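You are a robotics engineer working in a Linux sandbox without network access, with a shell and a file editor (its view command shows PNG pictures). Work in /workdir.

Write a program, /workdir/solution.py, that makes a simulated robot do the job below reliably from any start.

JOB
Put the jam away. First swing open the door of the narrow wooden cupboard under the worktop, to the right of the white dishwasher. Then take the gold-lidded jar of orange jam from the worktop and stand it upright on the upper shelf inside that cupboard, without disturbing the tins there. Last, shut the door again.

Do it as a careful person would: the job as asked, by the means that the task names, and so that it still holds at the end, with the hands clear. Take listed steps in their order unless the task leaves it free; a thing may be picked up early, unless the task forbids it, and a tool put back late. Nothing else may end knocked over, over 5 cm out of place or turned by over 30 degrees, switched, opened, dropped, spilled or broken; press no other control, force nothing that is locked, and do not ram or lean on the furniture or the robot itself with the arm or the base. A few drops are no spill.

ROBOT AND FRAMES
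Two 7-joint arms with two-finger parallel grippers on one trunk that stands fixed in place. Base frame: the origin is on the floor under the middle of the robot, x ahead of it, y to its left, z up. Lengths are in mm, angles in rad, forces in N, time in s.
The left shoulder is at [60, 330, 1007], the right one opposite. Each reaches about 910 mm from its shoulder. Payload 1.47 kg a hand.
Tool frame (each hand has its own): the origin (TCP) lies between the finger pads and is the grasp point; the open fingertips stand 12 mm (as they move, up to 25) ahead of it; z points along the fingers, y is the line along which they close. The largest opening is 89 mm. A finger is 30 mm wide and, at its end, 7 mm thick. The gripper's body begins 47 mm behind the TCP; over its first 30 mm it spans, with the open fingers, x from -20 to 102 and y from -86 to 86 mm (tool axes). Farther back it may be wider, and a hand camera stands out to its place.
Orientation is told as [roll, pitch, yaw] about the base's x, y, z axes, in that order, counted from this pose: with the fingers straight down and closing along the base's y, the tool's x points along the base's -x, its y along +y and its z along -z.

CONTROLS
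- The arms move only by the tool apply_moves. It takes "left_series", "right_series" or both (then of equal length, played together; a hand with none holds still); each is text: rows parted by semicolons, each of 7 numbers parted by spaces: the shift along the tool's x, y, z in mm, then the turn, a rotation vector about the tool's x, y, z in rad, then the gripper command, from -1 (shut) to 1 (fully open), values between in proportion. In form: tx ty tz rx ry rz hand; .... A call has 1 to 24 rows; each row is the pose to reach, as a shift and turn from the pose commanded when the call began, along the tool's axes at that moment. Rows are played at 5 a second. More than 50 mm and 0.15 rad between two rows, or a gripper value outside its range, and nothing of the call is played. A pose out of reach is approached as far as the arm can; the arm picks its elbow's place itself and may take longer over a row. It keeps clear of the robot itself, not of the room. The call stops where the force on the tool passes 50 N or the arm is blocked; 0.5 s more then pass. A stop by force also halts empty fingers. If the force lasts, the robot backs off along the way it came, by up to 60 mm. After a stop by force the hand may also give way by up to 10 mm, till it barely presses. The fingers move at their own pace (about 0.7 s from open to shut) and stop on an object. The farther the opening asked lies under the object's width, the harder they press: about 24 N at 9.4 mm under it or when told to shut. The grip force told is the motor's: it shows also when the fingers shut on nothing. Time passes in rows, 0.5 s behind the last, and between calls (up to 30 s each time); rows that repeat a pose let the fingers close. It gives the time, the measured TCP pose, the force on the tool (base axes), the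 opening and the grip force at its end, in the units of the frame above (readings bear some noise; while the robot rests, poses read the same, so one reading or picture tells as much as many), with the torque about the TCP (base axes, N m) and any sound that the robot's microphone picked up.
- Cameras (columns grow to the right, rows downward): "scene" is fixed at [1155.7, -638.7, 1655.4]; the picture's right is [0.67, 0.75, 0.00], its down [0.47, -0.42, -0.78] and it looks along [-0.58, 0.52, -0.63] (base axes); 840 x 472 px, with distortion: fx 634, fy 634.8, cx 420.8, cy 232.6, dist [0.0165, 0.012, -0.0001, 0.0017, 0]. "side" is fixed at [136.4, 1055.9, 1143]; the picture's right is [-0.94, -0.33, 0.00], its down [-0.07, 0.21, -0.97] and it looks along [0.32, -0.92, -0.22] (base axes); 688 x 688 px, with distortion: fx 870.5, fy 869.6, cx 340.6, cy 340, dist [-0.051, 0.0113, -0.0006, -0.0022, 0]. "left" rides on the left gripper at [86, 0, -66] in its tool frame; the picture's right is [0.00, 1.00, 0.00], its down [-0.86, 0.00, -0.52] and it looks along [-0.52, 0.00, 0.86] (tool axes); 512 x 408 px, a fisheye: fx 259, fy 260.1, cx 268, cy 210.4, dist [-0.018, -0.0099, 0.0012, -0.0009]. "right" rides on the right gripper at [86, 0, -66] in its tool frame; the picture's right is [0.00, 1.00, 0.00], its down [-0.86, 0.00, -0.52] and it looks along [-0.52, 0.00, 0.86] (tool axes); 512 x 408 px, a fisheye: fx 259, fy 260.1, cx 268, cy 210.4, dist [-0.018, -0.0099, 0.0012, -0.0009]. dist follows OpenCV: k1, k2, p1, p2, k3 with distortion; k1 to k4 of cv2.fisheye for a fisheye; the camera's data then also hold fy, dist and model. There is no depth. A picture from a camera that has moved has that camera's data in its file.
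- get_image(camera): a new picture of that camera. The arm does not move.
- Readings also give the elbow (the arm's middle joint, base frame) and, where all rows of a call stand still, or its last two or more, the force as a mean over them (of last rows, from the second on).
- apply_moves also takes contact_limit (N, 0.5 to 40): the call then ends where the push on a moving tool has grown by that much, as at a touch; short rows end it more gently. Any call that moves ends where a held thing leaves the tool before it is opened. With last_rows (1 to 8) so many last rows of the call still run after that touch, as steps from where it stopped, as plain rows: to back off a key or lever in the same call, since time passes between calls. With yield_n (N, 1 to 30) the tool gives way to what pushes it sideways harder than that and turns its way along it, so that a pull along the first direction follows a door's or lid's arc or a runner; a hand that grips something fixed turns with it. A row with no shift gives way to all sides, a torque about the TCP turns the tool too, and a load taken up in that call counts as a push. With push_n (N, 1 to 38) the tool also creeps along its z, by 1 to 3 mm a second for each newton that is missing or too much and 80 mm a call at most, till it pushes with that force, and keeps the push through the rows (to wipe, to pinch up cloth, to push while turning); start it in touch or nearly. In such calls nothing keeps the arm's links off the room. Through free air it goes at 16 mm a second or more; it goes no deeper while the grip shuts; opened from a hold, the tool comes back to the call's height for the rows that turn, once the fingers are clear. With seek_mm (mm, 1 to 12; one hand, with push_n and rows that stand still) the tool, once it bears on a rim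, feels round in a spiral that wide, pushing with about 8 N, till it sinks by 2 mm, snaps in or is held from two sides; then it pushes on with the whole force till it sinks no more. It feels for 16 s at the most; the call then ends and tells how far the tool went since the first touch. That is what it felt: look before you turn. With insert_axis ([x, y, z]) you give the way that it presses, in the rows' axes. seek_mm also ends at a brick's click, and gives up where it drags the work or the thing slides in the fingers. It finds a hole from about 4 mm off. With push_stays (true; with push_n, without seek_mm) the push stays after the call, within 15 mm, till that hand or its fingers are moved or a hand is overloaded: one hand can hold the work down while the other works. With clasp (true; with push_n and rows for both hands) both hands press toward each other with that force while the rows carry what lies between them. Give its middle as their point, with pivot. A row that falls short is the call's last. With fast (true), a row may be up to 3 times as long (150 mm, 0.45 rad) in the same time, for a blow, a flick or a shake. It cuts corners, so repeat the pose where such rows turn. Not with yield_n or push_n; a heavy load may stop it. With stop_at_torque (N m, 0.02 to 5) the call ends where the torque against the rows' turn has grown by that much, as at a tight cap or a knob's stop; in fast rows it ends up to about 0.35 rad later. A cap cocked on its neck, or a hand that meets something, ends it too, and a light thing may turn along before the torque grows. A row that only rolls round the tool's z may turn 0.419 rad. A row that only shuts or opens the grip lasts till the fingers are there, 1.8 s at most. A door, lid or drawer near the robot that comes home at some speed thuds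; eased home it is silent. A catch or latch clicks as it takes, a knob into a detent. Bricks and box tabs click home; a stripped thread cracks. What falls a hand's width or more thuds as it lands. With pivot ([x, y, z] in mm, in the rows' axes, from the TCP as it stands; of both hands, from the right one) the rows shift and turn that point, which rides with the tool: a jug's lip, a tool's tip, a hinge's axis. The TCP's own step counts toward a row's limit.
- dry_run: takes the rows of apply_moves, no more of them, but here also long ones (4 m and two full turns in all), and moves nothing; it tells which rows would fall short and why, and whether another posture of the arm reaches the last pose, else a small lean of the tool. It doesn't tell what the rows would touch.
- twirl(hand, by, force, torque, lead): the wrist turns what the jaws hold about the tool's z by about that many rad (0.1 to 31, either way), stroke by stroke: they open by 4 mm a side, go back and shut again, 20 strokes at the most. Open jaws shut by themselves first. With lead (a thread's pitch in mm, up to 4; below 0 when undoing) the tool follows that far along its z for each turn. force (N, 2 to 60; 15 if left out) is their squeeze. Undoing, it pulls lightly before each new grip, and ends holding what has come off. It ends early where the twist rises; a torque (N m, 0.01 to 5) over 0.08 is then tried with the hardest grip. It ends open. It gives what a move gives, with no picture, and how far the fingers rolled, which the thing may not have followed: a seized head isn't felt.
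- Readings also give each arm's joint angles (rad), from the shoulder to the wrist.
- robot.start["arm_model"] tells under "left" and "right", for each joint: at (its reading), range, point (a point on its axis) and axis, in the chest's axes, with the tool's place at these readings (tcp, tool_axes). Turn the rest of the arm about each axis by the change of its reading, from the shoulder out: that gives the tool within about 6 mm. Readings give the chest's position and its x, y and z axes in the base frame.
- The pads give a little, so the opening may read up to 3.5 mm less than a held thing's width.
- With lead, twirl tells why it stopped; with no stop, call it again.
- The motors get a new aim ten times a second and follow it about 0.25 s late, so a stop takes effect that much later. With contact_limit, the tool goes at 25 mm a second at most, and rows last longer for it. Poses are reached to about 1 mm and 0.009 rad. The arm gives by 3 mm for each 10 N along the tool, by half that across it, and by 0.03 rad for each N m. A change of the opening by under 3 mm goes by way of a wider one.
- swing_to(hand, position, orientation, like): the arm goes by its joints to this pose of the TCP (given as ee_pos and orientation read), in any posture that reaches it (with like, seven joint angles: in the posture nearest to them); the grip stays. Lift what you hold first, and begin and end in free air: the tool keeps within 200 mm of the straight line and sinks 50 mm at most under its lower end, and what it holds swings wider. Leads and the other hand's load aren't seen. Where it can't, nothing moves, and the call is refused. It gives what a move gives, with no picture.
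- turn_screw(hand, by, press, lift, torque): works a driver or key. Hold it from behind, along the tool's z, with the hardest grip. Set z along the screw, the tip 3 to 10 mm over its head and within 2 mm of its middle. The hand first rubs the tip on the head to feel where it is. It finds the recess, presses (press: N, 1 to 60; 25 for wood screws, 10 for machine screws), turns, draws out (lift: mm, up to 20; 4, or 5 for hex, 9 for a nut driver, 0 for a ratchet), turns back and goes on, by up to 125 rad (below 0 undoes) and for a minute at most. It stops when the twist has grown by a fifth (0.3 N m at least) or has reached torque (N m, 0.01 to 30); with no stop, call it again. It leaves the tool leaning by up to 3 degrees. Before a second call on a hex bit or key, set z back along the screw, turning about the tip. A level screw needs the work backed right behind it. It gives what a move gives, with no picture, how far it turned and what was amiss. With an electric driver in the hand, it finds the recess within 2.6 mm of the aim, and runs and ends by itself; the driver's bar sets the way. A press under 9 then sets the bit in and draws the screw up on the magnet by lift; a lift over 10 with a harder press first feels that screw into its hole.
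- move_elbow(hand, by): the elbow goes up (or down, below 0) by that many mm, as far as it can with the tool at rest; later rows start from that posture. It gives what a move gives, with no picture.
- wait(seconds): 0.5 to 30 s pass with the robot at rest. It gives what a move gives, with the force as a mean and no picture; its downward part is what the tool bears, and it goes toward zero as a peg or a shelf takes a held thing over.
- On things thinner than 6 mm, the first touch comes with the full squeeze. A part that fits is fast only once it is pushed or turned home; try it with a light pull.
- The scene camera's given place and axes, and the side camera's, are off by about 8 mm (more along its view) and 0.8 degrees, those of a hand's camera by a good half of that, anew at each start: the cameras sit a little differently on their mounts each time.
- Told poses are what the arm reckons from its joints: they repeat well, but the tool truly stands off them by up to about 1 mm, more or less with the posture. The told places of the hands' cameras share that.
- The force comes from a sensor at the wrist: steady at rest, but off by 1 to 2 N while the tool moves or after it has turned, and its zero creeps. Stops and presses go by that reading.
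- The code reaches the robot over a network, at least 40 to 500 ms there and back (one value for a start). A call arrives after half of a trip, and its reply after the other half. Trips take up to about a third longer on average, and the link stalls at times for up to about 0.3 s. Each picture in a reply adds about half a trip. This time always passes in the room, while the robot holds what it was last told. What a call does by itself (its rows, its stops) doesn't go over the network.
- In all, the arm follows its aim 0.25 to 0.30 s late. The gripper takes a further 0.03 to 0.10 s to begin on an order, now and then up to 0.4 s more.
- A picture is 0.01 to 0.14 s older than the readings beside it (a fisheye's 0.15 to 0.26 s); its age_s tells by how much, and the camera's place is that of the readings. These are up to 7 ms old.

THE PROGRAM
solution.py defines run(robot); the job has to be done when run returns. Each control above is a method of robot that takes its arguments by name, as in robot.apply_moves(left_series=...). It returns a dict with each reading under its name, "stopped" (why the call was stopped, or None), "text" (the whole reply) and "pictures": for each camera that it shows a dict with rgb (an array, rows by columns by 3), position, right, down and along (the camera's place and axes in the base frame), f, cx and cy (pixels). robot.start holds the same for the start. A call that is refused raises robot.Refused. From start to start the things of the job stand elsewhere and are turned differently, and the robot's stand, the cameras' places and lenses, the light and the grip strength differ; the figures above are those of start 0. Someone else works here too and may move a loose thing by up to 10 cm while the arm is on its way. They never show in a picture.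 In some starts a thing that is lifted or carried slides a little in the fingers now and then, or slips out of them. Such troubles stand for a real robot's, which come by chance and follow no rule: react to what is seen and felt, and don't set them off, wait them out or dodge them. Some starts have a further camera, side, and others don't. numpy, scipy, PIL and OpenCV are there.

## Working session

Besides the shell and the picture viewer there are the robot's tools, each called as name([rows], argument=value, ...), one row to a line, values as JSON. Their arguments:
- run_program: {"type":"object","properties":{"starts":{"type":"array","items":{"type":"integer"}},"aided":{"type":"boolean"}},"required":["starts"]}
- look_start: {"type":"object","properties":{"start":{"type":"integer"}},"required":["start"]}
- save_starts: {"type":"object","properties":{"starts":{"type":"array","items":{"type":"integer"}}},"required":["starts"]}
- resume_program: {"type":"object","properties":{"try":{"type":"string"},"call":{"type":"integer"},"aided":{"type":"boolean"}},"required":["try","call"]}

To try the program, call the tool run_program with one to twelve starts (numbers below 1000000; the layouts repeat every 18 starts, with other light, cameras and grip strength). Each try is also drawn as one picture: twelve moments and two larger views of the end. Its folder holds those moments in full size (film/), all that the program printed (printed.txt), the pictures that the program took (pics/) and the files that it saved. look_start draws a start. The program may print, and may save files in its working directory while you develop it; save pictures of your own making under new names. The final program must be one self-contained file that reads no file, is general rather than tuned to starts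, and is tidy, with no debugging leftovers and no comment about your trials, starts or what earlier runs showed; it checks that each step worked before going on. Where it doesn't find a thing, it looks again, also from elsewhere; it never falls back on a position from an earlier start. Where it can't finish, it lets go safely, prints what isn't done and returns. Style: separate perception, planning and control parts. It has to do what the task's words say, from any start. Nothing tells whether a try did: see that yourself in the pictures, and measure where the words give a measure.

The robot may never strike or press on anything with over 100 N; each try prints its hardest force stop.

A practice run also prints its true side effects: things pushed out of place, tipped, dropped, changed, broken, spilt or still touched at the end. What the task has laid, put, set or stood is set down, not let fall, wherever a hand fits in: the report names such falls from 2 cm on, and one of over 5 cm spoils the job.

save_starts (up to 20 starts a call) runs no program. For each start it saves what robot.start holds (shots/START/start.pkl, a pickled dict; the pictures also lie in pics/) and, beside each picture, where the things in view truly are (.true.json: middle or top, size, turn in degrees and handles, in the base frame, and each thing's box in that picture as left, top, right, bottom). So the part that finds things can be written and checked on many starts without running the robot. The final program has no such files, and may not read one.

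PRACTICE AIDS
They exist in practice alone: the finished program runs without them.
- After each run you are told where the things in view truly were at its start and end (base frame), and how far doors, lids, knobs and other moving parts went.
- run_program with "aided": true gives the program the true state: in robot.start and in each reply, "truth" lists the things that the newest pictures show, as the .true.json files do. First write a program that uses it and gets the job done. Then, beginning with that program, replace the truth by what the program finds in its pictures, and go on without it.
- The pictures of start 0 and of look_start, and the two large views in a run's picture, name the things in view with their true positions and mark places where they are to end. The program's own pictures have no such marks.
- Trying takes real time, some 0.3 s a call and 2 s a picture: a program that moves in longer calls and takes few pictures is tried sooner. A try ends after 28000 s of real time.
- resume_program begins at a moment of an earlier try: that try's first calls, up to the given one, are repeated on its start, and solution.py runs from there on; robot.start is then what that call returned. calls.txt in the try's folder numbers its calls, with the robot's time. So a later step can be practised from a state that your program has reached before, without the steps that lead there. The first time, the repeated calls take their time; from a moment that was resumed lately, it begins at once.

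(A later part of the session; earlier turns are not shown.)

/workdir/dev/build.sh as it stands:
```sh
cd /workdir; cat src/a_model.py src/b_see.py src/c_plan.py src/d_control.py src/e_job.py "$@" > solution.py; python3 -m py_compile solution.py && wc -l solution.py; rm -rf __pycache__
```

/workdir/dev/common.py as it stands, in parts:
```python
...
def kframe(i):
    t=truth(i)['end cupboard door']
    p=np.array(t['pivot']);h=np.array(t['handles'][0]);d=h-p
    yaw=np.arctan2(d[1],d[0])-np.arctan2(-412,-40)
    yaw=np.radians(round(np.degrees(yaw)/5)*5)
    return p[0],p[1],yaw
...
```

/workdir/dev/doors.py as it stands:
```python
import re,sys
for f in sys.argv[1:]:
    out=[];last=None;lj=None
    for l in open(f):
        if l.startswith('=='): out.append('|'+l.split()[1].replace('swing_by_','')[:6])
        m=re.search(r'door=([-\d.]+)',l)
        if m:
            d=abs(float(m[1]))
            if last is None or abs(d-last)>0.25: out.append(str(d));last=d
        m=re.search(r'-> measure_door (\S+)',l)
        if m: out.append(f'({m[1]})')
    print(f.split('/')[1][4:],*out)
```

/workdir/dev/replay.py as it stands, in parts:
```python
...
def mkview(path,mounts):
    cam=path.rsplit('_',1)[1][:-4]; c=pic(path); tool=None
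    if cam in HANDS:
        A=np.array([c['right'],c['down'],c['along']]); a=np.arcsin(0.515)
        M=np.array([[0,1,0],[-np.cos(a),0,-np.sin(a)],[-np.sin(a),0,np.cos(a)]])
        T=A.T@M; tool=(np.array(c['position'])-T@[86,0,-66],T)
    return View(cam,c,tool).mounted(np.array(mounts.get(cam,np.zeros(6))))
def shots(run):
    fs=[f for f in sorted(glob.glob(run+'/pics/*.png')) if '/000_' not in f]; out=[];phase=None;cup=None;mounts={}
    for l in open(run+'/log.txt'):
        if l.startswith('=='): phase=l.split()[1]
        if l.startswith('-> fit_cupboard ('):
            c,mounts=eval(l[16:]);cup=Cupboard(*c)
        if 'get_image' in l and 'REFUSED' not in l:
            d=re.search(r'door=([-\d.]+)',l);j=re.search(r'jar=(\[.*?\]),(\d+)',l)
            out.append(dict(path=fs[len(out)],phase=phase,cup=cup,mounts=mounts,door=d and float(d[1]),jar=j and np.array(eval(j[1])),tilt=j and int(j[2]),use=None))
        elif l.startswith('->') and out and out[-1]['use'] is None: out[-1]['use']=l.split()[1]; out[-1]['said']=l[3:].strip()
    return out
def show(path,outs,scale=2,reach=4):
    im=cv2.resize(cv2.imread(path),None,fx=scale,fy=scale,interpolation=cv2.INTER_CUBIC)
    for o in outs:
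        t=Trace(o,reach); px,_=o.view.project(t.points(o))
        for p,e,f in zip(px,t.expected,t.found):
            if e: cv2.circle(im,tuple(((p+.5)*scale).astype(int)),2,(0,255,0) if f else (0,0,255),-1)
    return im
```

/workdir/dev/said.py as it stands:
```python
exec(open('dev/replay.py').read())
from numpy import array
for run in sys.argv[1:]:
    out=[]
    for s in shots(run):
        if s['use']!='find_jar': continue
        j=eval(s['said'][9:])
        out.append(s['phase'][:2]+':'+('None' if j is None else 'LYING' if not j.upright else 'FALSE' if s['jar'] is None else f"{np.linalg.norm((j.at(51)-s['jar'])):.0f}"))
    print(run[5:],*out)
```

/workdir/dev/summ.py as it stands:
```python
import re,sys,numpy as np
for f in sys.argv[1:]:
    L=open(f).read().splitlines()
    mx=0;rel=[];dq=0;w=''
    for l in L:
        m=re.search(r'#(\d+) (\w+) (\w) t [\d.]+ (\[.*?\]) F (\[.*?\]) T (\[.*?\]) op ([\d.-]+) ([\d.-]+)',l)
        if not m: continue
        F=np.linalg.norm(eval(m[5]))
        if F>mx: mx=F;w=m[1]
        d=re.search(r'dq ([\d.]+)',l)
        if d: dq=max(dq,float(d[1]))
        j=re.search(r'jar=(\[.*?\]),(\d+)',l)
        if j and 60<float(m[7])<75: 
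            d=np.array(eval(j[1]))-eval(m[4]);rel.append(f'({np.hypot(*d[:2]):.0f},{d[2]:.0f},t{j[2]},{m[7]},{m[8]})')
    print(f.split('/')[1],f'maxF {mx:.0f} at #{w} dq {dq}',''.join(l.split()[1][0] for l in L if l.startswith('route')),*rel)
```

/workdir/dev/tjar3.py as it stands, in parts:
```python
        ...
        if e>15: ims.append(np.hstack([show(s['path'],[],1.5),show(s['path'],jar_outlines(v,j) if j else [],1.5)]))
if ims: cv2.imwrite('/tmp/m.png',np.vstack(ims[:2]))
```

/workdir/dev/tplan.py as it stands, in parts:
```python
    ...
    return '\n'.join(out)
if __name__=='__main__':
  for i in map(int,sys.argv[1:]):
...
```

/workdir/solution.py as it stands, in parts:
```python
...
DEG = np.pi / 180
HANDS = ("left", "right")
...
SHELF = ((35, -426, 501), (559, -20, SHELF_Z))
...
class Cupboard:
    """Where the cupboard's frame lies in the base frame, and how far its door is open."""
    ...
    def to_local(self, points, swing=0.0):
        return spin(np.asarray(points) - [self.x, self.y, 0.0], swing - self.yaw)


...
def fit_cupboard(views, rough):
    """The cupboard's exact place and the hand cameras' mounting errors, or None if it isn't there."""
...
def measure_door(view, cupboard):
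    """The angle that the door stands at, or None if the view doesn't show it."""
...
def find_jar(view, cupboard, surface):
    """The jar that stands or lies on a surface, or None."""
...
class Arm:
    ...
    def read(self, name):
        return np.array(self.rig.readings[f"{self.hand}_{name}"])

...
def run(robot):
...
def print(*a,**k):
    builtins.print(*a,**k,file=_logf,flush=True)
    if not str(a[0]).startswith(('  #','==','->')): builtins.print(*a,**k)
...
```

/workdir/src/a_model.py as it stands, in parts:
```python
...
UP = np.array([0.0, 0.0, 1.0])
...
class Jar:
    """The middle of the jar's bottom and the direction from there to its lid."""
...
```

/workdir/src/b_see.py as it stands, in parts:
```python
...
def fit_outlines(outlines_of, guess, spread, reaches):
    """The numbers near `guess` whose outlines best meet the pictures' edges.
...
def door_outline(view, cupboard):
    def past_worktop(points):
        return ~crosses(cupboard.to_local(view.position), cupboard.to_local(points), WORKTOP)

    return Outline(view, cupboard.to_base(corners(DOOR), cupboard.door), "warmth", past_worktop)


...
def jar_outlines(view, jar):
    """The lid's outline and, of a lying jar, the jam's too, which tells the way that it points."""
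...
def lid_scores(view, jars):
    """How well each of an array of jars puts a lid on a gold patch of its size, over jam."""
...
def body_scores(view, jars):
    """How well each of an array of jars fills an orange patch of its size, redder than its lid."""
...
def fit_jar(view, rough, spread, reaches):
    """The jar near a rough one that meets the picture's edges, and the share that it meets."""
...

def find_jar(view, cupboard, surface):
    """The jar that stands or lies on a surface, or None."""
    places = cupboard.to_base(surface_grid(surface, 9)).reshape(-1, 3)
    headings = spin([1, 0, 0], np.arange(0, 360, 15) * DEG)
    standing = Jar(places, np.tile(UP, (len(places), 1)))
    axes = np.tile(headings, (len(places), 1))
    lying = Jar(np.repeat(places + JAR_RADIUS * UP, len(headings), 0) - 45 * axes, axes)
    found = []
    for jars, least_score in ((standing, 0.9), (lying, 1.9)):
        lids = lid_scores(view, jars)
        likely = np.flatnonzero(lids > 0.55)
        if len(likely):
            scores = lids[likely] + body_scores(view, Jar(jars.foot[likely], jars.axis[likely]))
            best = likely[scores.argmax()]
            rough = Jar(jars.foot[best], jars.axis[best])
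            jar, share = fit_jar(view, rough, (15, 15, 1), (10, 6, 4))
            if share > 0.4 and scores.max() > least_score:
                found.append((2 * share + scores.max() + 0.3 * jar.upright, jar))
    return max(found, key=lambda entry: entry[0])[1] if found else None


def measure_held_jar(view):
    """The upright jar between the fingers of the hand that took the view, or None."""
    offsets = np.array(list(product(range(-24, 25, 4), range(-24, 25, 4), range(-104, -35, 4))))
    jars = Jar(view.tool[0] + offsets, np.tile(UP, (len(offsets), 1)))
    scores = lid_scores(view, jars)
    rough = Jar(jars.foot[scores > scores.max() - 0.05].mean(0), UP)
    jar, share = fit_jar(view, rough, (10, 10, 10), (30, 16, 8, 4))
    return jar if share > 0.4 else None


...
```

run_program(starts=[54,46,52,40,61,38], aided=true)

```text
start 54: the program ran to its end; ended at 312 s after 117 calls; force stops 0; side effects: none; picture: runs/018_start54/film.png
truly, at the start (base frame, mm): end cupboard door middle [674.0, 51.0, 509.0], turned to 0.0 degrees (shut 0.0, open 108.0); apricot jam jar middle [821.0, -144.0, 951.0], turned 13.0 degrees
truly, at the end (base frame, mm): end cupboard door middle [441.0, 286.0, 509.0], turned to 94.9 degrees (shut 0.0, open 108.0); apricot jam jar middle [761.0, -45.0, 570.0], turned 17.0 degrees
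truly, parts that move: end cupboard door turns from 0 (shut) to 108 (open) degrees: 0 at the start, 0 to 95.4 on the way, 94.9 at the end; dishwasher start button slides from 0 (shut) to 2 (open) mm: -0 at the start, -0 to -0 on the way, -0 at the end; kettle switch turns from 0 (shut) to 14 (open) degrees: 0 at the start, 0 to 0 on the way, 0 at the end; kettle lid turns from 0 (shut) to 82 (open) degrees: -0 at the start, -0 to -0 on the way, -0 at the end
shift to 169 -320 from [ 153. -419.  900.]
Backing off: the jar is 97 mm from where it was last seen.
Done: the jar stands on the upper shelf and the door is shut.

start 46: the program ran to its end; ended at 347 s after 187 calls; force stops 0; side effects: none; picture: runs/018_start46/film.png
truly, at the start (base frame, mm): end cupboard door middle [674.0, 51.0, 509.0], turned to 0.0 degrees (shut 0.0, open 108.0); apricot jam jar middle [777.0, -69.0, 951.0], turned -39.0 degrees
truly, at the end (base frame, mm): end cupboard door middle [441.0, 285.0, 509.0], turned to 94.8 degrees (shut 0.0, open 108.0); apricot jam jar middle [761.0, 16.0, 570.0], turned -20.0 degrees; light switch rocker middle [100.0, -784.0, 1193.0], turned to 7.0 degrees (shut -7.0, open 7.0)
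truly, parts that move: end cupboard door turns from 0 (shut) to 108 (open) degrees: 0 at the start, 0 to 94.8 on the way, 94.8 at the end; light switch rocker turns from -7 (shut) to 7 (open) degrees: 7 at the start, 7 to 7 on the way, 7 at the end; dishwasher start button slides from 0 (shut) to 2 (open) mm: -0 at the start, -0 to -0 on the way, -0 at the end; kettle switch turns from 0 (shut) to 14 (open) degrees: 0 at the start, 0 to 0 on the way, 0 at the end; kettle lid turns from 0 (shut) to 82 (open) degrees: -0 at the start, -0 to -0 on the way, -0 at the end
shift to 196 -292 from [ 110. -343.  900.]
Backing off: the jar is 98 mm from where it was last seen.
Done: the jar stands on the upper shelf and the door is shut.

start 52: the program ran to its end; ended at 267 s after 118 calls; force stops 0; side effects: none; picture: runs/018_start52/film.png
truly, at the start (base frame, mm): end cupboard door middle [724.0, 1.0, 509.0], turned to 0.0 degrees (shut 0.0, open 108.0); apricot jam jar middle [785.0, -134.0, 951.0], turned 133.0 degrees; lid middle [785.0, -134.0, 999.0], turned 133.0 degrees
truly, at the end (base frame, mm): end cupboard door middle [491.0, 236.0, 509.0], turned to 95.1 degrees (shut 0.0, open 108.0); apricot jam jar middle [798.0, -88.0, 570.0], turned 137.0 degrees
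truly, parts that move: end cupboard door turns from 0 (shut) to 108 (open) degrees: 0 at the start, 0 to 95.5 on the way, 95.1 at the end; dishwasher start button slides from 0 (shut) to 2 (open) mm: -0 at the start, -0 to -0 on the way, -0 at the end; kettle switch turns from 0 (shut) to 14 (open) degrees: 0 at the start, 0 to 0 on the way, 0 at the end; kettle lid turns from 0 (shut) to 82 (open) degrees: -0 at the start, -0 to -0 on the way, -0 at the end
shift to 46 -263 from [  70. -359.  900.]
Backing off: the jar is 98 mm from where it was last seen.
Done: the jar stands on the upper shelf and the door is shut.

start 40: the program ran to its end; ended at 329 s after 125 calls; force stops 0; side effects: none; picture: runs/018_start40/film.png
truly, at the start (base frame, mm): end cupboard door middle [513.0, -87.0, 509.0], turned to 0.0 degrees (shut 0.0, open 108.0); apricot jam jar middle [632.0, -199.0, 951.0], turned -107.0 degrees; lid middle [632.0, -199.0, 999.0], turned -107.0 degrees
truly, at the end (base frame, mm): end cupboard door middle [514.0, 245.0, 509.0], turned to 95.1 degrees (shut 0.0, open 108.0); apricot jam jar middle [493.0, -208.0, 570.0], turned -105.0 degrees
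truly, parts that move: end cupboard door turns from 0 (shut) to 108 (open) degrees: 0 at the start, 0 to 95.6 on the way, 95.1 at the end; kettle switch turns from 0 (shut) to 14 (open) degrees: 0 at the start, 0 to 0 on the way, 0 at the end; dishwasher start button slides from 0 (shut) to 2 (open) mm: -0 at the start, -0 to -0 on the way, -0 at the end; kettle lid turns from 0 (shut) to 82 (open) degrees: -0 at the start, -0 to -0 on the way, -0 at the end
shift to 172 -320 from [ 173. -220.  900.]
Backing off: the jar is 99 mm from where it was last seen.
Done: the jar stands on the upper shelf and the door is shut.

start 61: the program ran to its end; ended at 276 s after 133 calls; force stops 0; side effects: none; picture: runs/018_start61/film.png
truly, at the start (base frame, mm): end cupboard door middle [654.0, -299.0, 509.0], turned to 0.0 degrees (shut 0.0, open 108.0); apricot jam jar middle [552.0, -478.0, 951.0], turned 89.0 degrees; lid middle [552.0, -478.0, 999.0], turned 89.0 degrees
truly, at the end (base frame, mm): end cupboard door middle [655.0, 32.0, 509.0], turned to 94.9 degrees (shut 0.0, open 108.0); apricot jam jar middle [634.0, -422.0, 570.0], turned 97.0 degrees
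truly, parts that move: end cupboard door turns from 0 (shut) to 108 (open) degrees: 0 at the start, 0 to 95.2 on the way, 94.9 at the end; dishwasher start button slides from 0 (shut) to 2 (open) mm: -0 at the start, -0 to -0 on the way, -0 at the end; kettle switch turns from 0 (shut) to 14 (open) degrees: 0 at the start, 0 to 0 on the way, 0 at the end; kettle lid turns from 0 (shut) to 82 (open) degrees: -0 at the start, -0 to -0 on the way, -0 at the end
shift to 133 -349 from [  63. -420.  900.]
Backing off: the jar is 98 mm from where it was last seen.
Done: the jar stands on the upper shelf and the door is shut.

start 38: the program ran to its end; ended at 347 s after 168 calls; force stops 0; side effects: none; picture: runs/018_start38/film.png
truly, at the start (base frame, mm): end cupboard door middle [624.0, 1.0, 509.0], turned to 0.0 degrees (shut 0.0, open 108.0); apricot jam jar middle [775.0, 30.0, 951.0], turned -119.0 degrees; lid middle [775.0, 30.0, 999.0], turned -119.0 degrees
truly, at the end (base frame, mm): end cupboard door middle [391.0, 236.0, 509.0], turned to 95.0 degrees (shut 0.0, open 108.0); apricot jam jar middle [711.0, -115.0, 570.0], turned -148.0 degrees
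truly, parts that move: end cupboard door turns from 0 (shut) to 108 (open) degrees: 0 at the start, 0 to 95.3 on the way, 95 at the end; dishwasher start button slides from 0 (shut) to 2 (open) mm: -0 at the start, -0 to -0 on the way, -0 at the end; kettle switch turns from 0 (shut) to 14 (open) degrees: 0 at the start, 0 to 0 on the way, 0 at the end; kettle lid turns from 0 (shut) to 82 (open) degrees: -0 at the start, -0 to -0 on the way, -0 at the end
shift to 244 -252 from [ 162. -195.  900.]
Backing off: the jar is 99 mm from where it was last seen.
Done: the jar stands on the upper shelf and the door is shut.
```

```bash
cd /workdir && python3 dev/said.py runs/018*; python3 dev/summ.py runs/018*/log.txt | cut -c1-40; python3 dev/doors.py runs/018*/log.txt | cut -c1-220; for f in runs/01[678]*/log.txt; do echo $f $(grep -c 'allows False' $f) $(grep -c 'would fall' $f) $(grep -c 'out of reach' $f) $(grep -c 'bring_arm None' $f) $(grep -c REFUSED $f) $(grep -o "{'[^}]*}" $f | grep -v "{'left': \[" | cut -c1-80| sort | uniq -c | tr '\n' ' '); done
```

```text
018_start38 se:1 ta:2 ta:2 ta:2 ta:1 se:3 ta:1 ta:2 ta:2 st:2
018_start40 se:1 ta:1 ta:2 ta:1 ta:1 se:1 ta:2 ta:3 ta:1 st:4
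018_start46 se:4 ta:2 ta:2 ta:2 ta:4 se:5 ta:3 ta:3 ta:2 st:2
018_start52 se:2 ta:1 ta:1 ta:1 ta:9 se:1 ta:2 ta:3 ta:3 st:3
018_start54 se:3 ta:2 ta:2 ta:2 ta:1 se:3 ta:1 ta:1 ta:1 st:2
018_start61 se:3 ta:1 ta:3 ta:2 ta:1 se:1 ta:3 ta:3 ta:2 st:3
018_start38 maxF 6 at #148 dq 0.25  (7,-
018_start40 maxF 5 at #67 dq 0.1  (7,-4,
018_start46 maxF 6 at #179 dq 0.11  (8,-
018_start52 maxF 6 at #111 dq 0.11  (7,-
018_start54 maxF 6 at #102 dq 0.12  (6,-
018_start61 maxF 6 at #118 dq 0.27  (4,-
start38 |survey |handle 0.0 (0.3) 13.8 27.0 (26.3) |edge (26.9) 61.7 95.3 95.0 (95.1) |inspec |search |take_j |back_o |take_j |back_o |search |take_j |stand_
start40 |survey |handle 0.0 (0.3) 13.9 27.0 (26.3) |edge (26.7) 27.3 61.7 95.6 95.1 (94.9) |inspec |search |take_j |back_o |take_j |back_o |search |take_j |stand_
start46 |survey |handle 0.0 (0.0) 13.7 26.9 (26.3) |edge (26.6) 61.5 94.7 (94.7) |inspec |search |take_j |back_o |take_j |back_o |search |take_j |stand_
start52 |survey |handle 0.0 (-0.5) 13.7 26.8 (26.0) |edge (26.8) 61.5 95.5 95.0 (95.0) |inspec |search |take_j |back_o |take_j |back_o |search |take_j |stand_
start54 |survey |handle 0.0 (0.2) 13.8 26.9 (26.3) |edge (26.7) 61.6 95.4 94.9 (94.8) |inspec |search |take_j |back_o |take_j |back_o |search |take_j |stand_
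start61 |survey |handle 0.0 (-0.3) 13.8 27.1 (26.4) |edge |edge (26.8) 61.4 61.1 (60.6) |edge (61.1) 95.2 94.9 (95.1) |inspec |search |take_j |back_o |take_j |back_o |search |take_j |stand_
runs/016_start0/log.txt 0 0 0 0 0 1 {'heard': 'click'}
runs/016_start13/log.txt 0 0 0 0 0 1 {'heard': 'click'}
runs/016_start7/log.txt 0 0 0 0 0 1 {'heard': 'click'}
runs/016_start8/log.txt 1 0 0 0 0 1 {'heard': 'click'}
runs/017_start36/log.txt 0 0 0 0 0 1 {'heard': 'click'}
runs/017_start43/log.txt 0 0 0 0 0 1 {'heard': 'click'}
runs/017_start44/log.txt 1 0 0 0 0 1 {'heard': 'click'}
runs/017_start48/log.txt 0 0 0 0 0 1 {'heard': 'click'}
runs/017_start49/log.txt 0 0 0 0 0 1 {'heard': 'click'}
runs/017_start51/log.txt 0 0 0 0 0 1 {'heard': 'click'}
runs/018_start38/log.txt 0 0 0 0 0
runs/018_start40/log.txt 1 0 0 0 0
runs/018_start46/log.txt 1 0 0 0 0
runs/018_start52/log.txt 14 0 0 0 0
runs/018_start54/log.txt 4 0 0 0 0
runs/018_start61/log.txt 1 0 0 0 0
```

```bash
cd /workdir && sh dev/build.sh && awk 'length>100{print FILENAME": "FNR": "length}' src/*.py; python3 - <<'E'
import ast,re,collections
s=open('solution.py').read();t=ast.parse(s)
names=set()
for n in ast.walk(t):
    if isinstance(n,(ast.FunctionDef,ast.ClassDef)): names.add(n.name)
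    if isinstance(n,ast.Name) and isinstance(n.ctx,ast.Store): names.add(n.id)
    if isinstance(n,ast.Attribute) and isinstance(n.ctx,ast.Store): names.add(n.attr)
    if isinstance(n,ast.alias): names.add(n.asname or n.name)
    if isinstance(n,ast.arg): names.add(n.arg)
print([n for n in names if len(re.findall(r'\b'+n+r'\b',s))<2])
E
grep -n -i -E 'truth|debug|trial|start [0-9]|open\(' solution.py; python3 -m pyflakes solution.py 2>&1 | head
```

```text
1352 solution.py
src/b_see.py: 231: 102
['run', '__getitem__']
289:        def misses_at(trial):
290:            outlines = outlines_of(guess + spread * trial)
293:        def residuals(trial):
294:            misses, scale = np.concatenate(misses_at(trial)), reach / 4
295:            return np.r_[scale * np.sign(misses) * np.sqrt(np.log1p((misses / scale) ** 2)), trial]
465:    numbers, tally = fit_outlines(lambda trial: jar_outlines(view, unpack(trial)),
python3.13: No module named pyflakes
```

```bash
cd /workdir && grep -n -B3 -A1 'allows False' runs/018_start52/log.txt | sed -E 's/ F \[[^]]*\] T \[[^]]*\]//' | cut -c1-170; echo; grep -n -B2 -A3 'allows False' runs/018_start54/log.txt | sed -E 's/ F \[[^]]*\] T \[[^]]*\]//' | cut -c1-170; grep -n -E '^==|bring_arm' runs/018_start52/log.txt
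```

```text
87-  #58 apply r t 140.6 [781.3, -129.2, 1002.6] op 71.6 28.0 q [ 0.87  0.9  -0.68  1.12 -0.59  0.96  1.56]    door=95.1 jar=[786.0, -134.0, 999.0],0
88-  #59 get_image right  door=95.1 jar=[786.0, -134.0, 999.0],0
89--> jar_offset [1.15 1.12 0.67]
90:-> allows False
91:-> allows False
92:-> allows False
93:-> allows False
94:-> allows False
95:-> allows False
96:-> allows False
97:-> allows False
98:-> allows False
99:-> allows False
100:-> allows False
101:-> allows False
102:-> allows False
103:-> allows False
104--> allows True

99-  #68 get_image right  door=94.9 jar=[821.0, -146.0, 998.0],0
100--> jar_offset [-0.16 -2.01 -0.05]
101:-> allows False
102:-> allows False
103:-> allows False
104:-> allows False
105--> allows True
106-shift to 169 -320 from [ 153. -419.  900.]
107-  #69 apply r t 186.4 [832.1, -43.8, 973.5] op 70.3 23.5 q [ 0.38  1.06  0.37  0.8  -1.43  1.05  1.56]    door=94.9 jar=[837.0, -47.0, 969.0],0
1:== survey
3:== swing_by_handle
8:-> bring_arm left 0.4 [ 0.54 -0.72 -0.73  1.79 -0.48  1.89 -2.57]
13:-> bring_arm right 4.9 [ 2.3  -1.06 -1.21  1.66 -1.23  1.69 -2.19]
30:== swing_by_edge
37:-> bring_arm right 2.1 [ 1.26  0.24 -1.01  1.57  0.21  1.44 -0.86]
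51:== inspect_shelf
56:-> bring_arm right 1.4 [ 1.14  0.33 -0.58  1.54 -0.15  0.94 -2.39]
61:== search_jar
66:-> bring_arm right 0.8 [ 1.   -0.02 -0.62  1.88 -0.34  0.39  0.4 ]
71:== take_jar
76:-> bring_arm right 6.1 [ 1.05  0.78 -0.7   1.12 -0.6   1.16  1.55]
107:== back_off
126:== take_jar
131:-> bring_arm right 5.9 [ 1.08  0.8  -0.76  1.13 -0.54  1.15  1.53]
135:== back_off
138:== search_jar
143:-> bring_arm right 0.4 [ 1.24  0.34 -0.71  1.43 -0.56  0.87  1.1 ]
148:== take_jar
153:-> bring_arm right 4.8 [ 0.71  0.36 -0.03  1.61 -1.2   0.87  1.67]
167:== stand_jar
```

```bash
cd /workdir && sed -i "s/\"\"\"The cupboard's exact place and the hand cameras' mounting errors, or None if it isn't there.\"\"\"/\"\"\"The cupboard's exact place and the hand cameras' mounting errors, or None.\"\"\"/" src/b_see.py && cat dev/tmoved.py && cd dev && (OMP_NUM_THREADS=1 timeout 500 python3 tmoved.py 0 13 > /tmp/a.txt 2>&1 & OMP_NUM_THREADS=1 timeout 500 python3 tmoved.py 16 10 > /tmp/b.txt 2>&1; wait); cut -c1-200 /tmp/a.txt /tmp/b.txt
```

```text
import sys,time,os
from common import load,truth,kframe
exec(open('../src/a_model.py').read()+open('../src/c_plan.py').read())
mode=sys.argv[1]
for i in map(int,sys.argv[2:]):
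    s=load(i);j=truth(i)['apricot jam jar']['centre'];cup=Cupboard(*kframe(i),WIDE_OPEN)
    arms={h:Kinematics(s['arm_model'][h],np.array(s['chest position'])) for h in HANDS}
    tin=np.array(list(product(range(-40,41,5),range(-40,41,5),[0])))
    spots=shelf_spots(spin(tin,13*DEG)+[*((94,-202) if i in(7,9,11,17) else (180,-202)),SHELF_Z])
    p0=cup.to_local([j[0],j[1],900.]);out=[]
    for a in np.arange(0,360,60)*DEG:
        if mode=='m': jar=Jar(cup.to_base((p0+100*heading(a)).clip([5,-425,0],None)),UP)
        else:
            ax=heading(a+cup.yaw); jar=Jar(cup.to_base(p0)+36*UP-45*ax,ax)
        R=list(jar_routes(cup,jar,spots,{h:k.shoulder for h,k in arms.items()}));o=''
        for h in HANDS[::-1]:
            r=Planner(arms,h,cup).rank(R,np.array(s[h+'_joint angles']))
            if r: o+=f'{h[0]}{len(r)}/{r[0].cost:.0f}'
            if len(r)>10: break
        out.append(o or '--NONE--')
    print(i,p0[:2].round(),*out,flush=True)
13 [  68. -340.] --NONE-- --NONE-- --NONE-- --NONE-- --NONE-- --NONE--
10 [ 112. -344.] --NONE-- --NONE-- --NONE-- --NONE-- --NONE-- --NONE--
```

```bash
cd /workdir/dev && echo "(previous call lacked the mode argument, so it tested lying jars)"; (OMP_NUM_THREADS=1 timeout 550 python3 tmoved.py m 0 13 1 7 > /tmp/a.txt 2>&1 & OMP_NUM_THREADS=1 timeout 550 python3 tmoved.py m 16 10 6 11 > /tmp/b.txt 2>&1; wait); cut -c1-200 /tmp/a.txt /tmp/b.txt
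```

```text
(previous call lacked the mode argument, so it tested lying jars)
0 [ 156. -419.] r45/6 r71/6 r130/6 r154/5 r159/5 r93/6
13 [  68. -340.] r17/7 r24/7 r40/5 r39/5 r38/5 r43/6
1 [  67. -276.] r287/6 r255/6 r353/5 r253/5 r265/5 r273/6
7 [  64. -423.] r113/10 r99/12 r101/11 r82/12 r82/10 r69/11
16 [  70. -359.] r21/6 r24/7 r44/5 r52/5 r59/5 r47/6
10 [ 112. -344.] r65/6 r91/6 r156/6 r143/5 r114/5 r114/6
6 [ 104. -328.] r296/6 r313/6 r320/5 r269/5 r283/5 r307/6
11 [  18. -219.] r47/12 r58/11 r57/10 r51/10 r64/10 r45/12
```

```bash
cd /workdir && sh dev/build.sh && md5sum solution.py && tail -18 solution.py && python3 -c "
import random
random.seed(5)
L=list(range(18));random.shuffle(L)
S=[18*random.randrange(10,55000)+l for l in L];print(S[:12],S[12:],[random.randrange(100,10**6) for _ in range(18)])"
```

```text
1352 solution.py
d9bb88c0a516ce3321e611795ec3bf72  solution.py
        arm.set_opening(FULL_OPENING)
        self.grasp = None


def run(robot):
    job = Job(robot)
    steps = {"finding the cupboard": job.survey,
             "opening the door": job.open_door,
             "finding room on the upper shelf": job.inspect_shelf,
             "standing the jar there": job.put_jar_away,
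             "shutting the door": job.shut_door}
    for done, step in enumerate(steps.values()):
        try:
            job.attempt(step)
        except Trouble as trouble:
            print(f"Stopped: {trouble}.  Not done: {', '.join(list(steps)[done:])}.")
            return
    print("Done: the jar stands on the upper shelf and the door is shut.")
[677218, 294309, 15648, 862709, 255848, 481660, 329885, 214957, 903458, 459591, 188452, 898977] [940530, 85039, 163885, 729108, 728561, 524924] [132953, 138764, 1961, 913834, 5671, 219730, 811271, 226048, 174013, 914885, 174671, 303458, 328987, 208650, 565516, 918777, 710856, 656225]
```

run_program(starts=[677218,294309,15648,862709,255848,481660,329885,214957,903458,459591,188452,898977])

```text
start 677218: the program ran to its end; ended at 274 s after 121 calls; force stops 0; side effects: none; picture: runs/019_start677218/film.png
truly, at the start (base frame, mm): end cupboard door middle [513.0, -87.0, 509.0], turned to 0.0 degrees (shut 0.0, open 108.0); apricot jam jar middle [632.0, -199.0, 951.0], turned -107.0 degrees; lid middle [632.0, -199.0, 999.0], turned -107.0 degrees
truly, at the end (base frame, mm): end cupboard door middle [513.0, -87.0, 509.0], turned to 0.0 degrees (shut 0.0, open 108.0); apricot jam jar middle [483.0, -219.0, 570.0], turned -140.0 degrees
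truly, parts that move: end cupboard door turns from 0 (shut) to 108 (open) degrees: 0 at the start, 0 to 95.4 on the way, 0 at the end; kettle switch turns from 0 (shut) to 14 (open) degrees: 0 at the start, 0 to 0 on the way, 0 at the end; dishwasher start button slides from 0 (shut) to 2 (open) mm: -0 at the start, -0 to -0 on the way, -0 at the end; kettle lid turns from 0 (shut) to 82 (open) degrees: -0 at the start, -0 to -0 on the way, -0 at the end
Done: the jar stands on the upper shelf and the door is shut.

start 294309: the program ran to its end; ended at 262 s after 115 calls; force stops 0; side effects: none; picture: runs/019_start294309/film.png
truly, at the start (base frame, mm): end cupboard door middle [624.0, 1.0, 509.0], turned to 0.0 degrees (shut 0.0, open 108.0); apricot jam jar middle [630.0, -136.0, 951.0], turned -108.0 degrees; lid middle [630.0, -136.0, 999.0], turned -108.0 degrees
truly, at the end (base frame, mm): end cupboard door middle [624.0, 1.0, 509.0], turned to -0.0 degrees (shut 0.0, open 108.0); apricot jam jar middle [712.0, -99.0, 570.0], turned -87.0 degrees
truly, parts that move: end cupboard door turns from 0 (shut) to 108 (open) degrees: 0 at the start, 0 to 95.6 on the way, -0 at the end; dishwasher start button slides from 0 (shut) to 2 (open) mm: -0 at the start, -0 to -0 on the way, -0 at the end; kettle switch turns from 0 (shut) to 14 (open) degrees: 0 at the start, 0 to 0 on the way, 0 at the end
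Done: the jar stands on the upper shelf and the door is shut.

start 15648: the program ran to its end; ended at 247 s after 107 calls; force stops 0; side effects: none; picture: runs/019_start15648/film.png
truly, at the start (base frame, mm): end cupboard door middle [624.0, 1.0, 509.0], turned to 0.0 degrees (shut 0.0, open 108.0); apricot jam jar middle [719.0, -103.0, 951.0], turned -55.0 degrees; lid middle [719.0, -103.0, 999.0], turned -55.0 degrees
truly, at the end (base frame, mm): end cupboard door middle [624.0, 1.0, 509.0], turned to 0.0 degrees (shut 0.0, open 108.0); apricot jam jar middle [711.0, -90.0, 570.0], turned -45.0 degrees; top end cupboard shelf top [912.0, 2.0, 519.0], turned -90.0 degrees
truly, parts that move: end cupboard door turns from 0 (shut) to 108 (open) degrees: 0 at the start, 0 to 95.5 on the way, 0 at the end; dishwasher start button slides from 0 (shut) to 2 (open) mm: -0 at the start, -0 to -0 on the way, -0 at the end; kettle switch turns from 0 (shut) to 14 (open) degrees: 0 at the start, 0 to 0 on the way, 0 at the end; kettle lid turns from 0 (shut) to 82 (open) degrees: -0 at the start, -0 to -0 on the way, -0 at the end
Done: the jar stands on the upper shelf and the door is shut.

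start 862709: the program ran to its end; ended at 278 s after 130 calls; force stops 0; side effects: none; picture: runs/019_start862709/film.png
truly, at the start (base frame, mm): end cupboard door middle [513.0, -87.0, 509.0], turned to 0.0 degrees (shut 0.0, open 108.0); apricot jam jar middle [631.0, -187.0, 951.0], turned -66.0 degrees; lid middle [631.0, -187.0, 999.0], turned -66.0 degrees
truly, at the end (base frame, mm): end cupboard door middle [513.0, -87.0, 509.0], turned to 0.0 degrees (shut 0.0, open 108.0); apricot jam jar middle [511.0, -212.0, 570.0], turned -75.0 degrees
truly, parts that move: end cupboard door turns from 0 (shut) to 108 (open) degrees: 0 at the start, 0 to 95.6 on the way, 0 at the end; kettle switch turns from 0 (shut) to 14 (open) degrees: 0 at the start, 0 to 0 on the way, 0 at the end; dishwasher start button slides from 0 (shut) to 2 (open) mm: -0 at the start, -0 to -0 on the way, -0 at the end; kettle lid turns from 0 (shut) to 82 (open) degrees: -0 at the start, -0 to -0 on the way, -0 at the end
Backing off: the door stands at 88 degrees, not 95.
Backing off: the door stands at 95 degrees, not 88.
Done: the jar stands on the upper shelf and the door is shut.

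start 255848: the program ran to its end; ended at 286 s after 119 calls; force stops 0; side effects: none; picture: runs/019_start255848/film.png
truly, at the start (base frame, mm): end cupboard door middle [477.0, -122.0, 509.0], turned to 0.0 degrees (shut 0.0, open 108.0); apricot jam jar middle [457.0, -322.0, 951.0], turned -137.0 degrees; lid middle [457.0, -322.0, 999.0], turned -137.0 degrees
truly, at the end (base frame, mm): end cupboard door middle [477.0, -122.0, 509.0], turned to -0.0 degrees (shut 0.0, open 108.0); apricot jam jar middle [466.0, -238.0, 570.0], turned -132.0 degrees
truly, parts that move: end cupboard door turns from 0 (shut) to 108 (open) degrees: 0 at the start, 0 to 95.5 on the way, -0 at the end; kettle switch turns from 0 (shut) to 14 (open) degrees: 0 at the start, 0 to 0 on the way, 0 at the end; dishwasher start button slides from 0 (shut) to 2 (open) mm: -0 at the start, -0 to -0 on the way, -0 at the end; kettle lid turns from 0 (shut) to 82 (open) degrees: -0 at the start, -0 to -0 on the way, -0 at the end
Done: the jar stands on the upper shelf and the door is shut.

start 481660: the program ran to its end; ended at 248 s after 115 calls; force stops 0; side effects: none; picture: runs/019_start481660/film.png
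truly, at the start (base frame, mm): end cupboard door middle [724.0, 1.0, 509.0], turned to 0.0 degrees (shut 0.0, open 108.0); apricot jam jar middle [785.0, -134.0, 951.0], turned 133.0 degrees
truly, at the end (base frame, mm): end cupboard door middle [724.0, 1.0, 509.0], turned to 0.0 degrees (shut 0.0, open 108.0); apricot jam jar middle [796.0, -89.0, 570.0], turned 156.0 degrees
truly, parts that move: end cupboard door turns from 0 (shut) to 108 (open) degrees: 0 at the start, 0 to 95.2 on the way, 0 at the end; dishwasher start button slides from 0 (shut) to 2 (open) mm: -0 at the start, -0 to -0 on the way, -0 at the end; kettle switch turns from 0 (shut) to 14 (open) degrees: 0 at the start, 0 to 0 on the way, 0 at the end; kettle lid turns from 0 (shut) to 82 (open) degrees: -0 at the start, -0 to -0 on the way, -0 at the end
Done: the jar stands on the upper shelf and the door is shut.

start 329885: the program ran to its end; ended at 287 s after 127 calls; force stops 0; side effects: none; picture: runs/019_start329885/film.png
truly, at the start (base frame, mm): end cupboard door middle [513.0, -87.0, 509.0], turned to 0.0 degrees (shut 0.0, open 108.0); apricot jam jar middle [627.0, -233.0, 951.0], turned 156.0 degrees; lid middle [627.0, -233.0, 999.0], turned 156.0 degrees
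truly, at the end (base frame, mm): end cupboard door middle [513.0, -87.0, 509.0], turned to 0.0 degrees (shut 0.0, open 108.0); apricot jam jar middle [489.0, -211.0, 570.0], turned 160.0 degrees
truly, parts that move: end cupboard door turns from 0 (shut) to 108 (open) degrees: 0 at the start, 0 to 95.4 on the way, 0 at the end; kettle switch turns from 0 (shut) to 14 (open) degrees: 0 at the start, 0 to 0 on the way, 0 at the end; dishwasher start button slides from 0 (shut) to 2 (open) mm: -0 at the start, -0 to -0 on the way, -0 at the end; kettle lid turns from 0 (shut) to 82 (open) degrees: -0 at the start, -0 to -0 on the way, -0 at the end
Done: the jar stands on the upper shelf and the door is shut.

start 214957: the program ran to its end; ended at 333 s after 136 calls; force stops 0; side effects: none; picture: runs/019_start214957/film.png
truly, at the start (base frame, mm): end cupboard door middle [624.0, 1.0, 509.0], turned to 0.0 degrees (shut 0.0, open 108.0); apricot jam jar middle [682.0, -51.0, 951.0], turned -57.0 degrees; lid middle [682.0, -51.0, 999.0], turned -57.0 degrees
truly, at the end (base frame, mm): end cupboard door middle [624.0, 1.0, 509.0], turned to 0.0 degrees (shut 0.0, open 108.0); apricot jam jar middle [711.0, -34.0, 570.0], turned -69.0 degrees; top end cupboard shelf top [912.0, 2.0, 519.0], turned -90.0 degrees
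truly, parts that move: end cupboard door turns from 0 (shut) to 108 (open) degrees: 0 at the start, 0 to 95.1 on the way, 0 at the end; dishwasher start button slides from 0 (shut) to 2 (open) mm: -0 at the start, -0 to -0 on the way, -0 at the end; kettle switch turns from 0 (shut) to 14 (open) degrees: 0 at the start, 0 to 0 on the way, 0 at the end; kettle lid turns from 0 (shut) to 82 (open) degrees: -0 at the start, -0 to -0 on the way, -0 at the end
Backing off: the right arm stopped: what it holds slipped, and the fingers closed to 61 mm.
Done: the jar stands on the upper shelf and the door is shut.

start 903458: the program ran to its end; ended at 245 s after 110 calls; force stops 0; side effects: none; picture: runs/019_start903458/film.png
truly, at the start (base frame, mm): end cupboard door middle [624.0, 1.0, 509.0], turned to 0.0 degrees (shut 0.0, open 108.0); apricot jam jar middle [775.0, 30.0, 951.0], turned -119.0 degrees; lid middle [775.0, 30.0, 999.0], turned -119.0 degrees
truly, at the end (base frame, mm): end cupboard door middle [624.0, 1.0, 509.0], turned to -0.0 degrees (shut 0.0, open 108.0); apricot jam jar middle [697.0, -109.0, 570.0], turned -155.0 degrees
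truly, parts that move: end cupboard door turns from 0 (shut) to 108 (open) degrees: 0 at the start, 0 to 94.8 on the way, -0 at the end; dishwasher start button slides from 0 (shut) to 2 (open) mm: -0 at the start, -0 to -0 on the way, -0 at the end; kettle switch turns from 0 (shut) to 14 (open) degrees: 0 at the start, 0 to 0 on the way, 0 at the end; kettle lid turns from 0 (shut) to 82 (open) degrees: -0 at the start, -0 to -0 on the way, -0 at the end
Done: the jar stands on the upper shelf and the door is shut.

start 459591: the program ran to its end; ended at 297 s after 123 calls; force stops 0; side effects: none; picture: runs/019_start459591/film.png
truly, at the start (base frame, mm): end cupboard door middle [513.0, -157.0, 509.0], turned to 0.0 degrees (shut 0.0, open 108.0); apricot jam jar middle [455.0, -378.0, 951.0], turned 140.0 degrees; lid middle [455.0, -378.0, 999.0], turned 140.0 degrees; kettle switch middle [704.0, -474.0, 938.0], turned to 0.0 degrees (shut 0.0, open 14.0)
truly, at the end (base frame, mm): end cupboard door middle [513.0, -157.0, 509.0], turned to -0.0 degrees (shut 0.0, open 108.0); apricot jam jar middle [491.0, -285.0, 570.0], turned 146.0 degrees
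truly, parts that move: end cupboard door turns from 0 (shut) to 108 (open) degrees: 0 at the start, 0 to 95.5 on the way, -0 at the end; kettle switch turns from 0 (shut) to 14 (open) degrees: 0 at the start, 0 to 0 on the way, 0 at the end; dishwasher start button slides from 0 (shut) to 2 (open) mm: -0 at the start, -0 to -0 on the way, -0 at the end; kettle lid turns from 0 (shut) to 82 (open) degrees: -0 at the start, -0 to -0 on the way, -0 at the end
Done: the jar stands on the upper shelf and the door is shut.

start 188452: the program ran to its end; ended at 403 s after 199 calls; force stops 0; side effects: none; picture: runs/019_start188452/film.png
truly, at the start (base frame, mm): end cupboard door middle [674.0, 51.0, 509.0], turned to 0.0 degrees (shut 0.0, open 108.0); apricot jam jar middle [777.0, -69.0, 951.0], turned -39.0 degrees
truly, at the end (base frame, mm): end cupboard door middle [674.0, 51.0, 509.0], turned to -0.0 degrees (shut 0.0, open 108.0); apricot jam jar middle [749.0, 16.0, 570.0], turned -18.0 degrees; light switch rocker middle [100.0, -784.0, 1193.0], turned to 7.0 degrees (shut -7.0, open 7.0)
truly, parts that move: end cupboard door turns from 0 (shut) to 108 (open) degrees: 0 at the start, 0 to 95.5 on the way, -0 at the end; light switch rocker turns from -7 (shut) to 7 (open) degrees: 7 at the start, 7 to 7 on the way, 7 at the end; dishwasher start button slides from 0 (shut) to 2 (open) mm: -0 at the start, -0 to -0 on the way, -0 at the end; kettle switch turns from 0 (shut) to 14 (open) degrees: 0 at the start, 0 to 0 on the way, 0 at the end; kettle lid turns from 0 (shut) to 82 (open) degrees: -0 at the start, -0 to -0 on the way, -0 at the end
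Backing off: the left arm stopped: what it holds slipped, and the fingers closed to 60 mm.
Backing off: the jar lies on its side on the shelf.
Done: the jar stands on the upper shelf and the door is shut.

start 898977: the program ran to its end; ended at 256 s after 110 calls; force stops 0; side effects: none; picture: runs/019_start898977/film.png
truly, at the start (base frame, mm): end cupboard door middle [624.0, 1.0, 509.0], turned to 0.0 degrees (shut 0.0, open 108.0); apricot jam jar middle [656.0, -187.0, 951.0], turned 93.0 degrees; lid middle [656.0, -187.0, 999.0], turned 93.0 degrees
truly, at the end (base frame, mm): end cupboard door middle [624.0, 1.0, 509.0], turned to -0.0 degrees (shut 0.0, open 108.0); apricot jam jar middle [708.0, -34.0, 570.0], turned 121.0 degrees; top end cupboard shelf top [912.0, 2.0, 519.0], turned -90.0 degrees
truly, parts that move: end cupboard door turns from 0 (shut) to 108 (open) degrees: 0 at the start, 0 to 95.4 on the way, -0 at the end; light switch rocker turns from -7 (shut) to 7 (open) degrees: 7 at the start, 7 to 7 on the way, 7 at the end; dishwasher start button slides from 0 (shut) to 2 (open) mm: -0 at the start, -0 to -0 on the way, -0 at the end; kettle switch turns from 0 (shut) to 14 (open) degrees: 0 at the start, 0 to 0 on the way, 0 at the end
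Done: the jar stands on the upper shelf and the door is shut.
```

```bash
cd /workdir && cp solution.py /tmp/solution_v1.py && cat > dev/tun.py <<'E'
exec(open('dev/replay.py').read())
import os; os.chdir('dev')
from common import kframe
K={l:kframe(l) for l in (862709%18,188452%18)}; os.chdir('..')
def setup(run):
    n=int(run.split('start')[1]); cup=Cupboard(*K[n%18])
    fs=sorted(glob.glob(run+'/pics/*.png'))
    first=[f for f in fs if '/000_' in f and f[:-4].endswith(HANDS)]; fs=[f for f in fs if '/000_' not in f]
    cup,mounts=fit_cupboard([mkview(f,{}) for f in first+fs[:2]],cup)
    return cup,mounts,fs
if __name__=='__main__':
    cup,mounts,fs=setup('runs/019_start862709')
    for f in fs:
        print(f,[None if (a:=measure_door(mkview(f,mounts),replace(cup,door=g*DEG))) is None else round(a/DEG,1) for g in (95,88)])
    cup,mounts,fs=setup('runs/019_start188452')
    for f in fs[5:]:
        print(f,cup.to_local(mkview(f,mounts).position),find_jar(mkview(f,mounts),cup,SHELF))
E
OMP_NUM_THREADS=1 python3 dev/tun.py
```

```text
runs/019_start862709/pics/009_right.png [np.float64(0.2), np.float64(0.2)]
runs/019_start862709/pics/011_right.png [np.float64(0.0), np.float64(0.0)]
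runs/019_start862709/pics/024_right.png [np.float64(26.2), np.float64(26.2)]
runs/019_start862709/pics/036_left.png [np.float64(26.9), np.float64(26.9)]
runs/019_start862709/pics/049_left.png [np.float64(95.2), np.float64(95.2)]
runs/019_start862709/pics/058_left.png [np.float64(92.1), np.float64(92.0)]
runs/019_start862709/pics/065_left.png [np.float64(85.4), np.float64(85.3)]
runs/019_start862709/pics/071_left.png [None, None]
runs/019_start862709/pics/074_left.png [None, None]
runs/019_start862709/pics/076_left.png [None, None]
runs/019_start862709/pics/081_left.png [None, None]
runs/019_start862709/pics/092_left.png [None, None]
runs/019_start862709/pics/101_left.png [None, None]
runs/019_start862709/pics/109_left.png [None, None]
runs/019_start862709/pics/110_scene.png [np.float64(88.2), np.float64(88.1)]
runs/019_start862709/pics/116_left.png [np.float64(95.1), np.float64(95.1)]
runs/019_start862709/pics/123_left.png [np.float64(95.1), np.float64(95.1)]
runs/019_start862709/pics/134_left.png [np.float64(27.2), np.float64(27.2)]
runs/019_start862709/pics/142_right.png [np.float64(26.6), np.float64(26.6)]
runs/019_start862709/pics/156_right.png [np.float64(0.2), np.float64(0.2)]
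runs/019_start188452/pics/064_left.png [-223.3 -199.8  710.7] None
runs/019_start188452/pics/072_left.png [ -62.1 -232.4 1295.2] None
runs/019_start188452/pics/078_left.png [  -2.3 -330.1 1184.1] Jar(foot=array([1063.4,  -59.8,  519.1]), axis=array([0., 0., 1.]))
runs/019_start188452/pics/081_left.png [  -1.7 -330.5 1119.4] Jar(foot=array([1207.1,  -37.6,  519.1]), axis=array([0., 0., 1.]))
runs/019_start188452/pics/083_left.png [  34.4 -335.4 1088.7] Jar(foot=array([1176.7,   11. ,  519.1]), axis=array([0., 0., 1.]))
runs/019_start188452/pics/133_left.png [ -62.6 -231.5 1295.4] None
runs/019_start188452/pics/139_left.png [  -4.7 -330.1 1184.2] Jar(foot=array([1066.5,  -68.7,  519.1]), axis=array([0., 0., 1.]))
runs/019_start188452/pics/141_left.png [  -3.9 -330.5 1118.8] Jar(foot=array([1213.3,  -45.4,  519.1]), axis=array([0., 0., 1.]))
runs/019_start188452/pics/144_left.png [  32.8 -336.3 1089. ] Jar(foot=array([1159.6,   10. ,  519.1]), axis=array([0., 0., 1.]))
runs/019_start188452/pics/148_left.png [  85.  -345.2 1116.1] None
runs/019_start188452/pics/157_left.png [ -47.4 -296.6  731.9] None
runs/019_start188452/pics/165_left.png [ -47.5 -296.8  731.5] None
runs/019_start188452/pics/174_left.png [ -62.3 -231.8 1295.6] None
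runs/019_start188452/pics/181_left.png [ -95.3 -116.5 1301.9] None
runs/019_start188452/pics/189_left.png [-136.  -414.  1311.8] None
runs/019_start188452/pics/198_left.png [-145.9 -298.9  798.8] Jar(foot=array([748.6,  15.5, 518.6]), axis=array([0., 0., 1.]))
runs/019_start188452/pics/206_left.png [-249.5   10.  1141.3] None
runs/019_start188452/pics/217_left.png [-103.4 -228.  1142. ] None
runs/019_start188452/pics/222_left.png [-400.  -307.  1116.4] None
runs/019_start188452/pics/235_left.png [-222.6 -409.3 1116.4] None
```

```bash
cd /workdir && cat > /tmp/t.py <<'E'
__name__='x'
exec(open('dev/tun.py').read())
code=open('src/b_see.py').read()
code=code[code.index('def find_jar'):code.index('def measure_held_jar')].replace("            if share > 0.4","            print('  ',jar.upright,lids[best],scores.max(),share,cupboard.to_local(rough.foot),cupboard.to_local(jar.foot));J.append(jar)\n            if share > 0.4").replace("        likely = np","        print('maxlid',lids.max())\n        likely = np")
exec(code)
cup,mounts,fs=setup('runs/019_start862709');ims=[]
for n in ('109_left','110_scene','116_left'):
    f=f'runs/019_start862709/pics/{n}.png';v=mkview(f,mounts)
    o=[door_outline(v,replace(cup,door=95*DEG))]
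    print(n,cup.to_local(v.position),fit_outlines(lambda a:[door_outline(v,replace(cup,door=a[0]))],[95*DEG],[.2],(12,6,4)))
    ims.append(cv2.resize(show(f,o,1),(512,408)))
cup,mounts,fs=setup('runs/019_start188452');J=[]
f='runs/019_start188452/pics/165_left.png';v=mkview(f,mounts)
find_jar(v,cup,SHELF)
true=Jar(np.array([749,16,519.]),UP)
print(lid_scores(v,Jar(true.foot[None],UP[None])),body_scores(v,Jar(true.foot[None],UP[None])),fit_jar(v,true,(15,15,1),(10,6,4)))
ims+=[show(f,jar_outlines(v,true),1),show(f,jar_outlines(v,J[-1]),1),cv2.cvtColor((v.channels['gold']*425).astype(np.uint8),cv2.COLOR_GRAY2BGR)]
cv2.imwrite('/tmp/m.png',np.vstack([np.hstack(ims[:3]),np.hstack(ims[3:])]))
E
OMP_NUM_THREADS=1 python3 /tmp/t.py
```

```text
109_left [-251.4   12.5 1134.9] (array([1.7]), array([[26, 79]]))
110_scene [-430.7 -535.8 1493.5] (array([1.5]), array([[36, 75]]))
116_left [-250.6  -17.9 1135.8] (array([1.7]), array([[82, 88]]))
maxlid 1.2978065
   True 1.0511492 1.7571633 0.08823529411764706 [ 107. -255.  519.] [  99.1 -256.7  518.9]
maxlid 1.3333334
   False 1.3333334 2.1313825 0.25287356321839083 [ 201.9 -196.3  555. ] [ 207.5 -189.8  555.2]
[1.2] [0.6] (Jar(foot=array([749.2,  15.5, 517.9]), axis=array([0., 0., 1.])), np.float64(1.0))
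```

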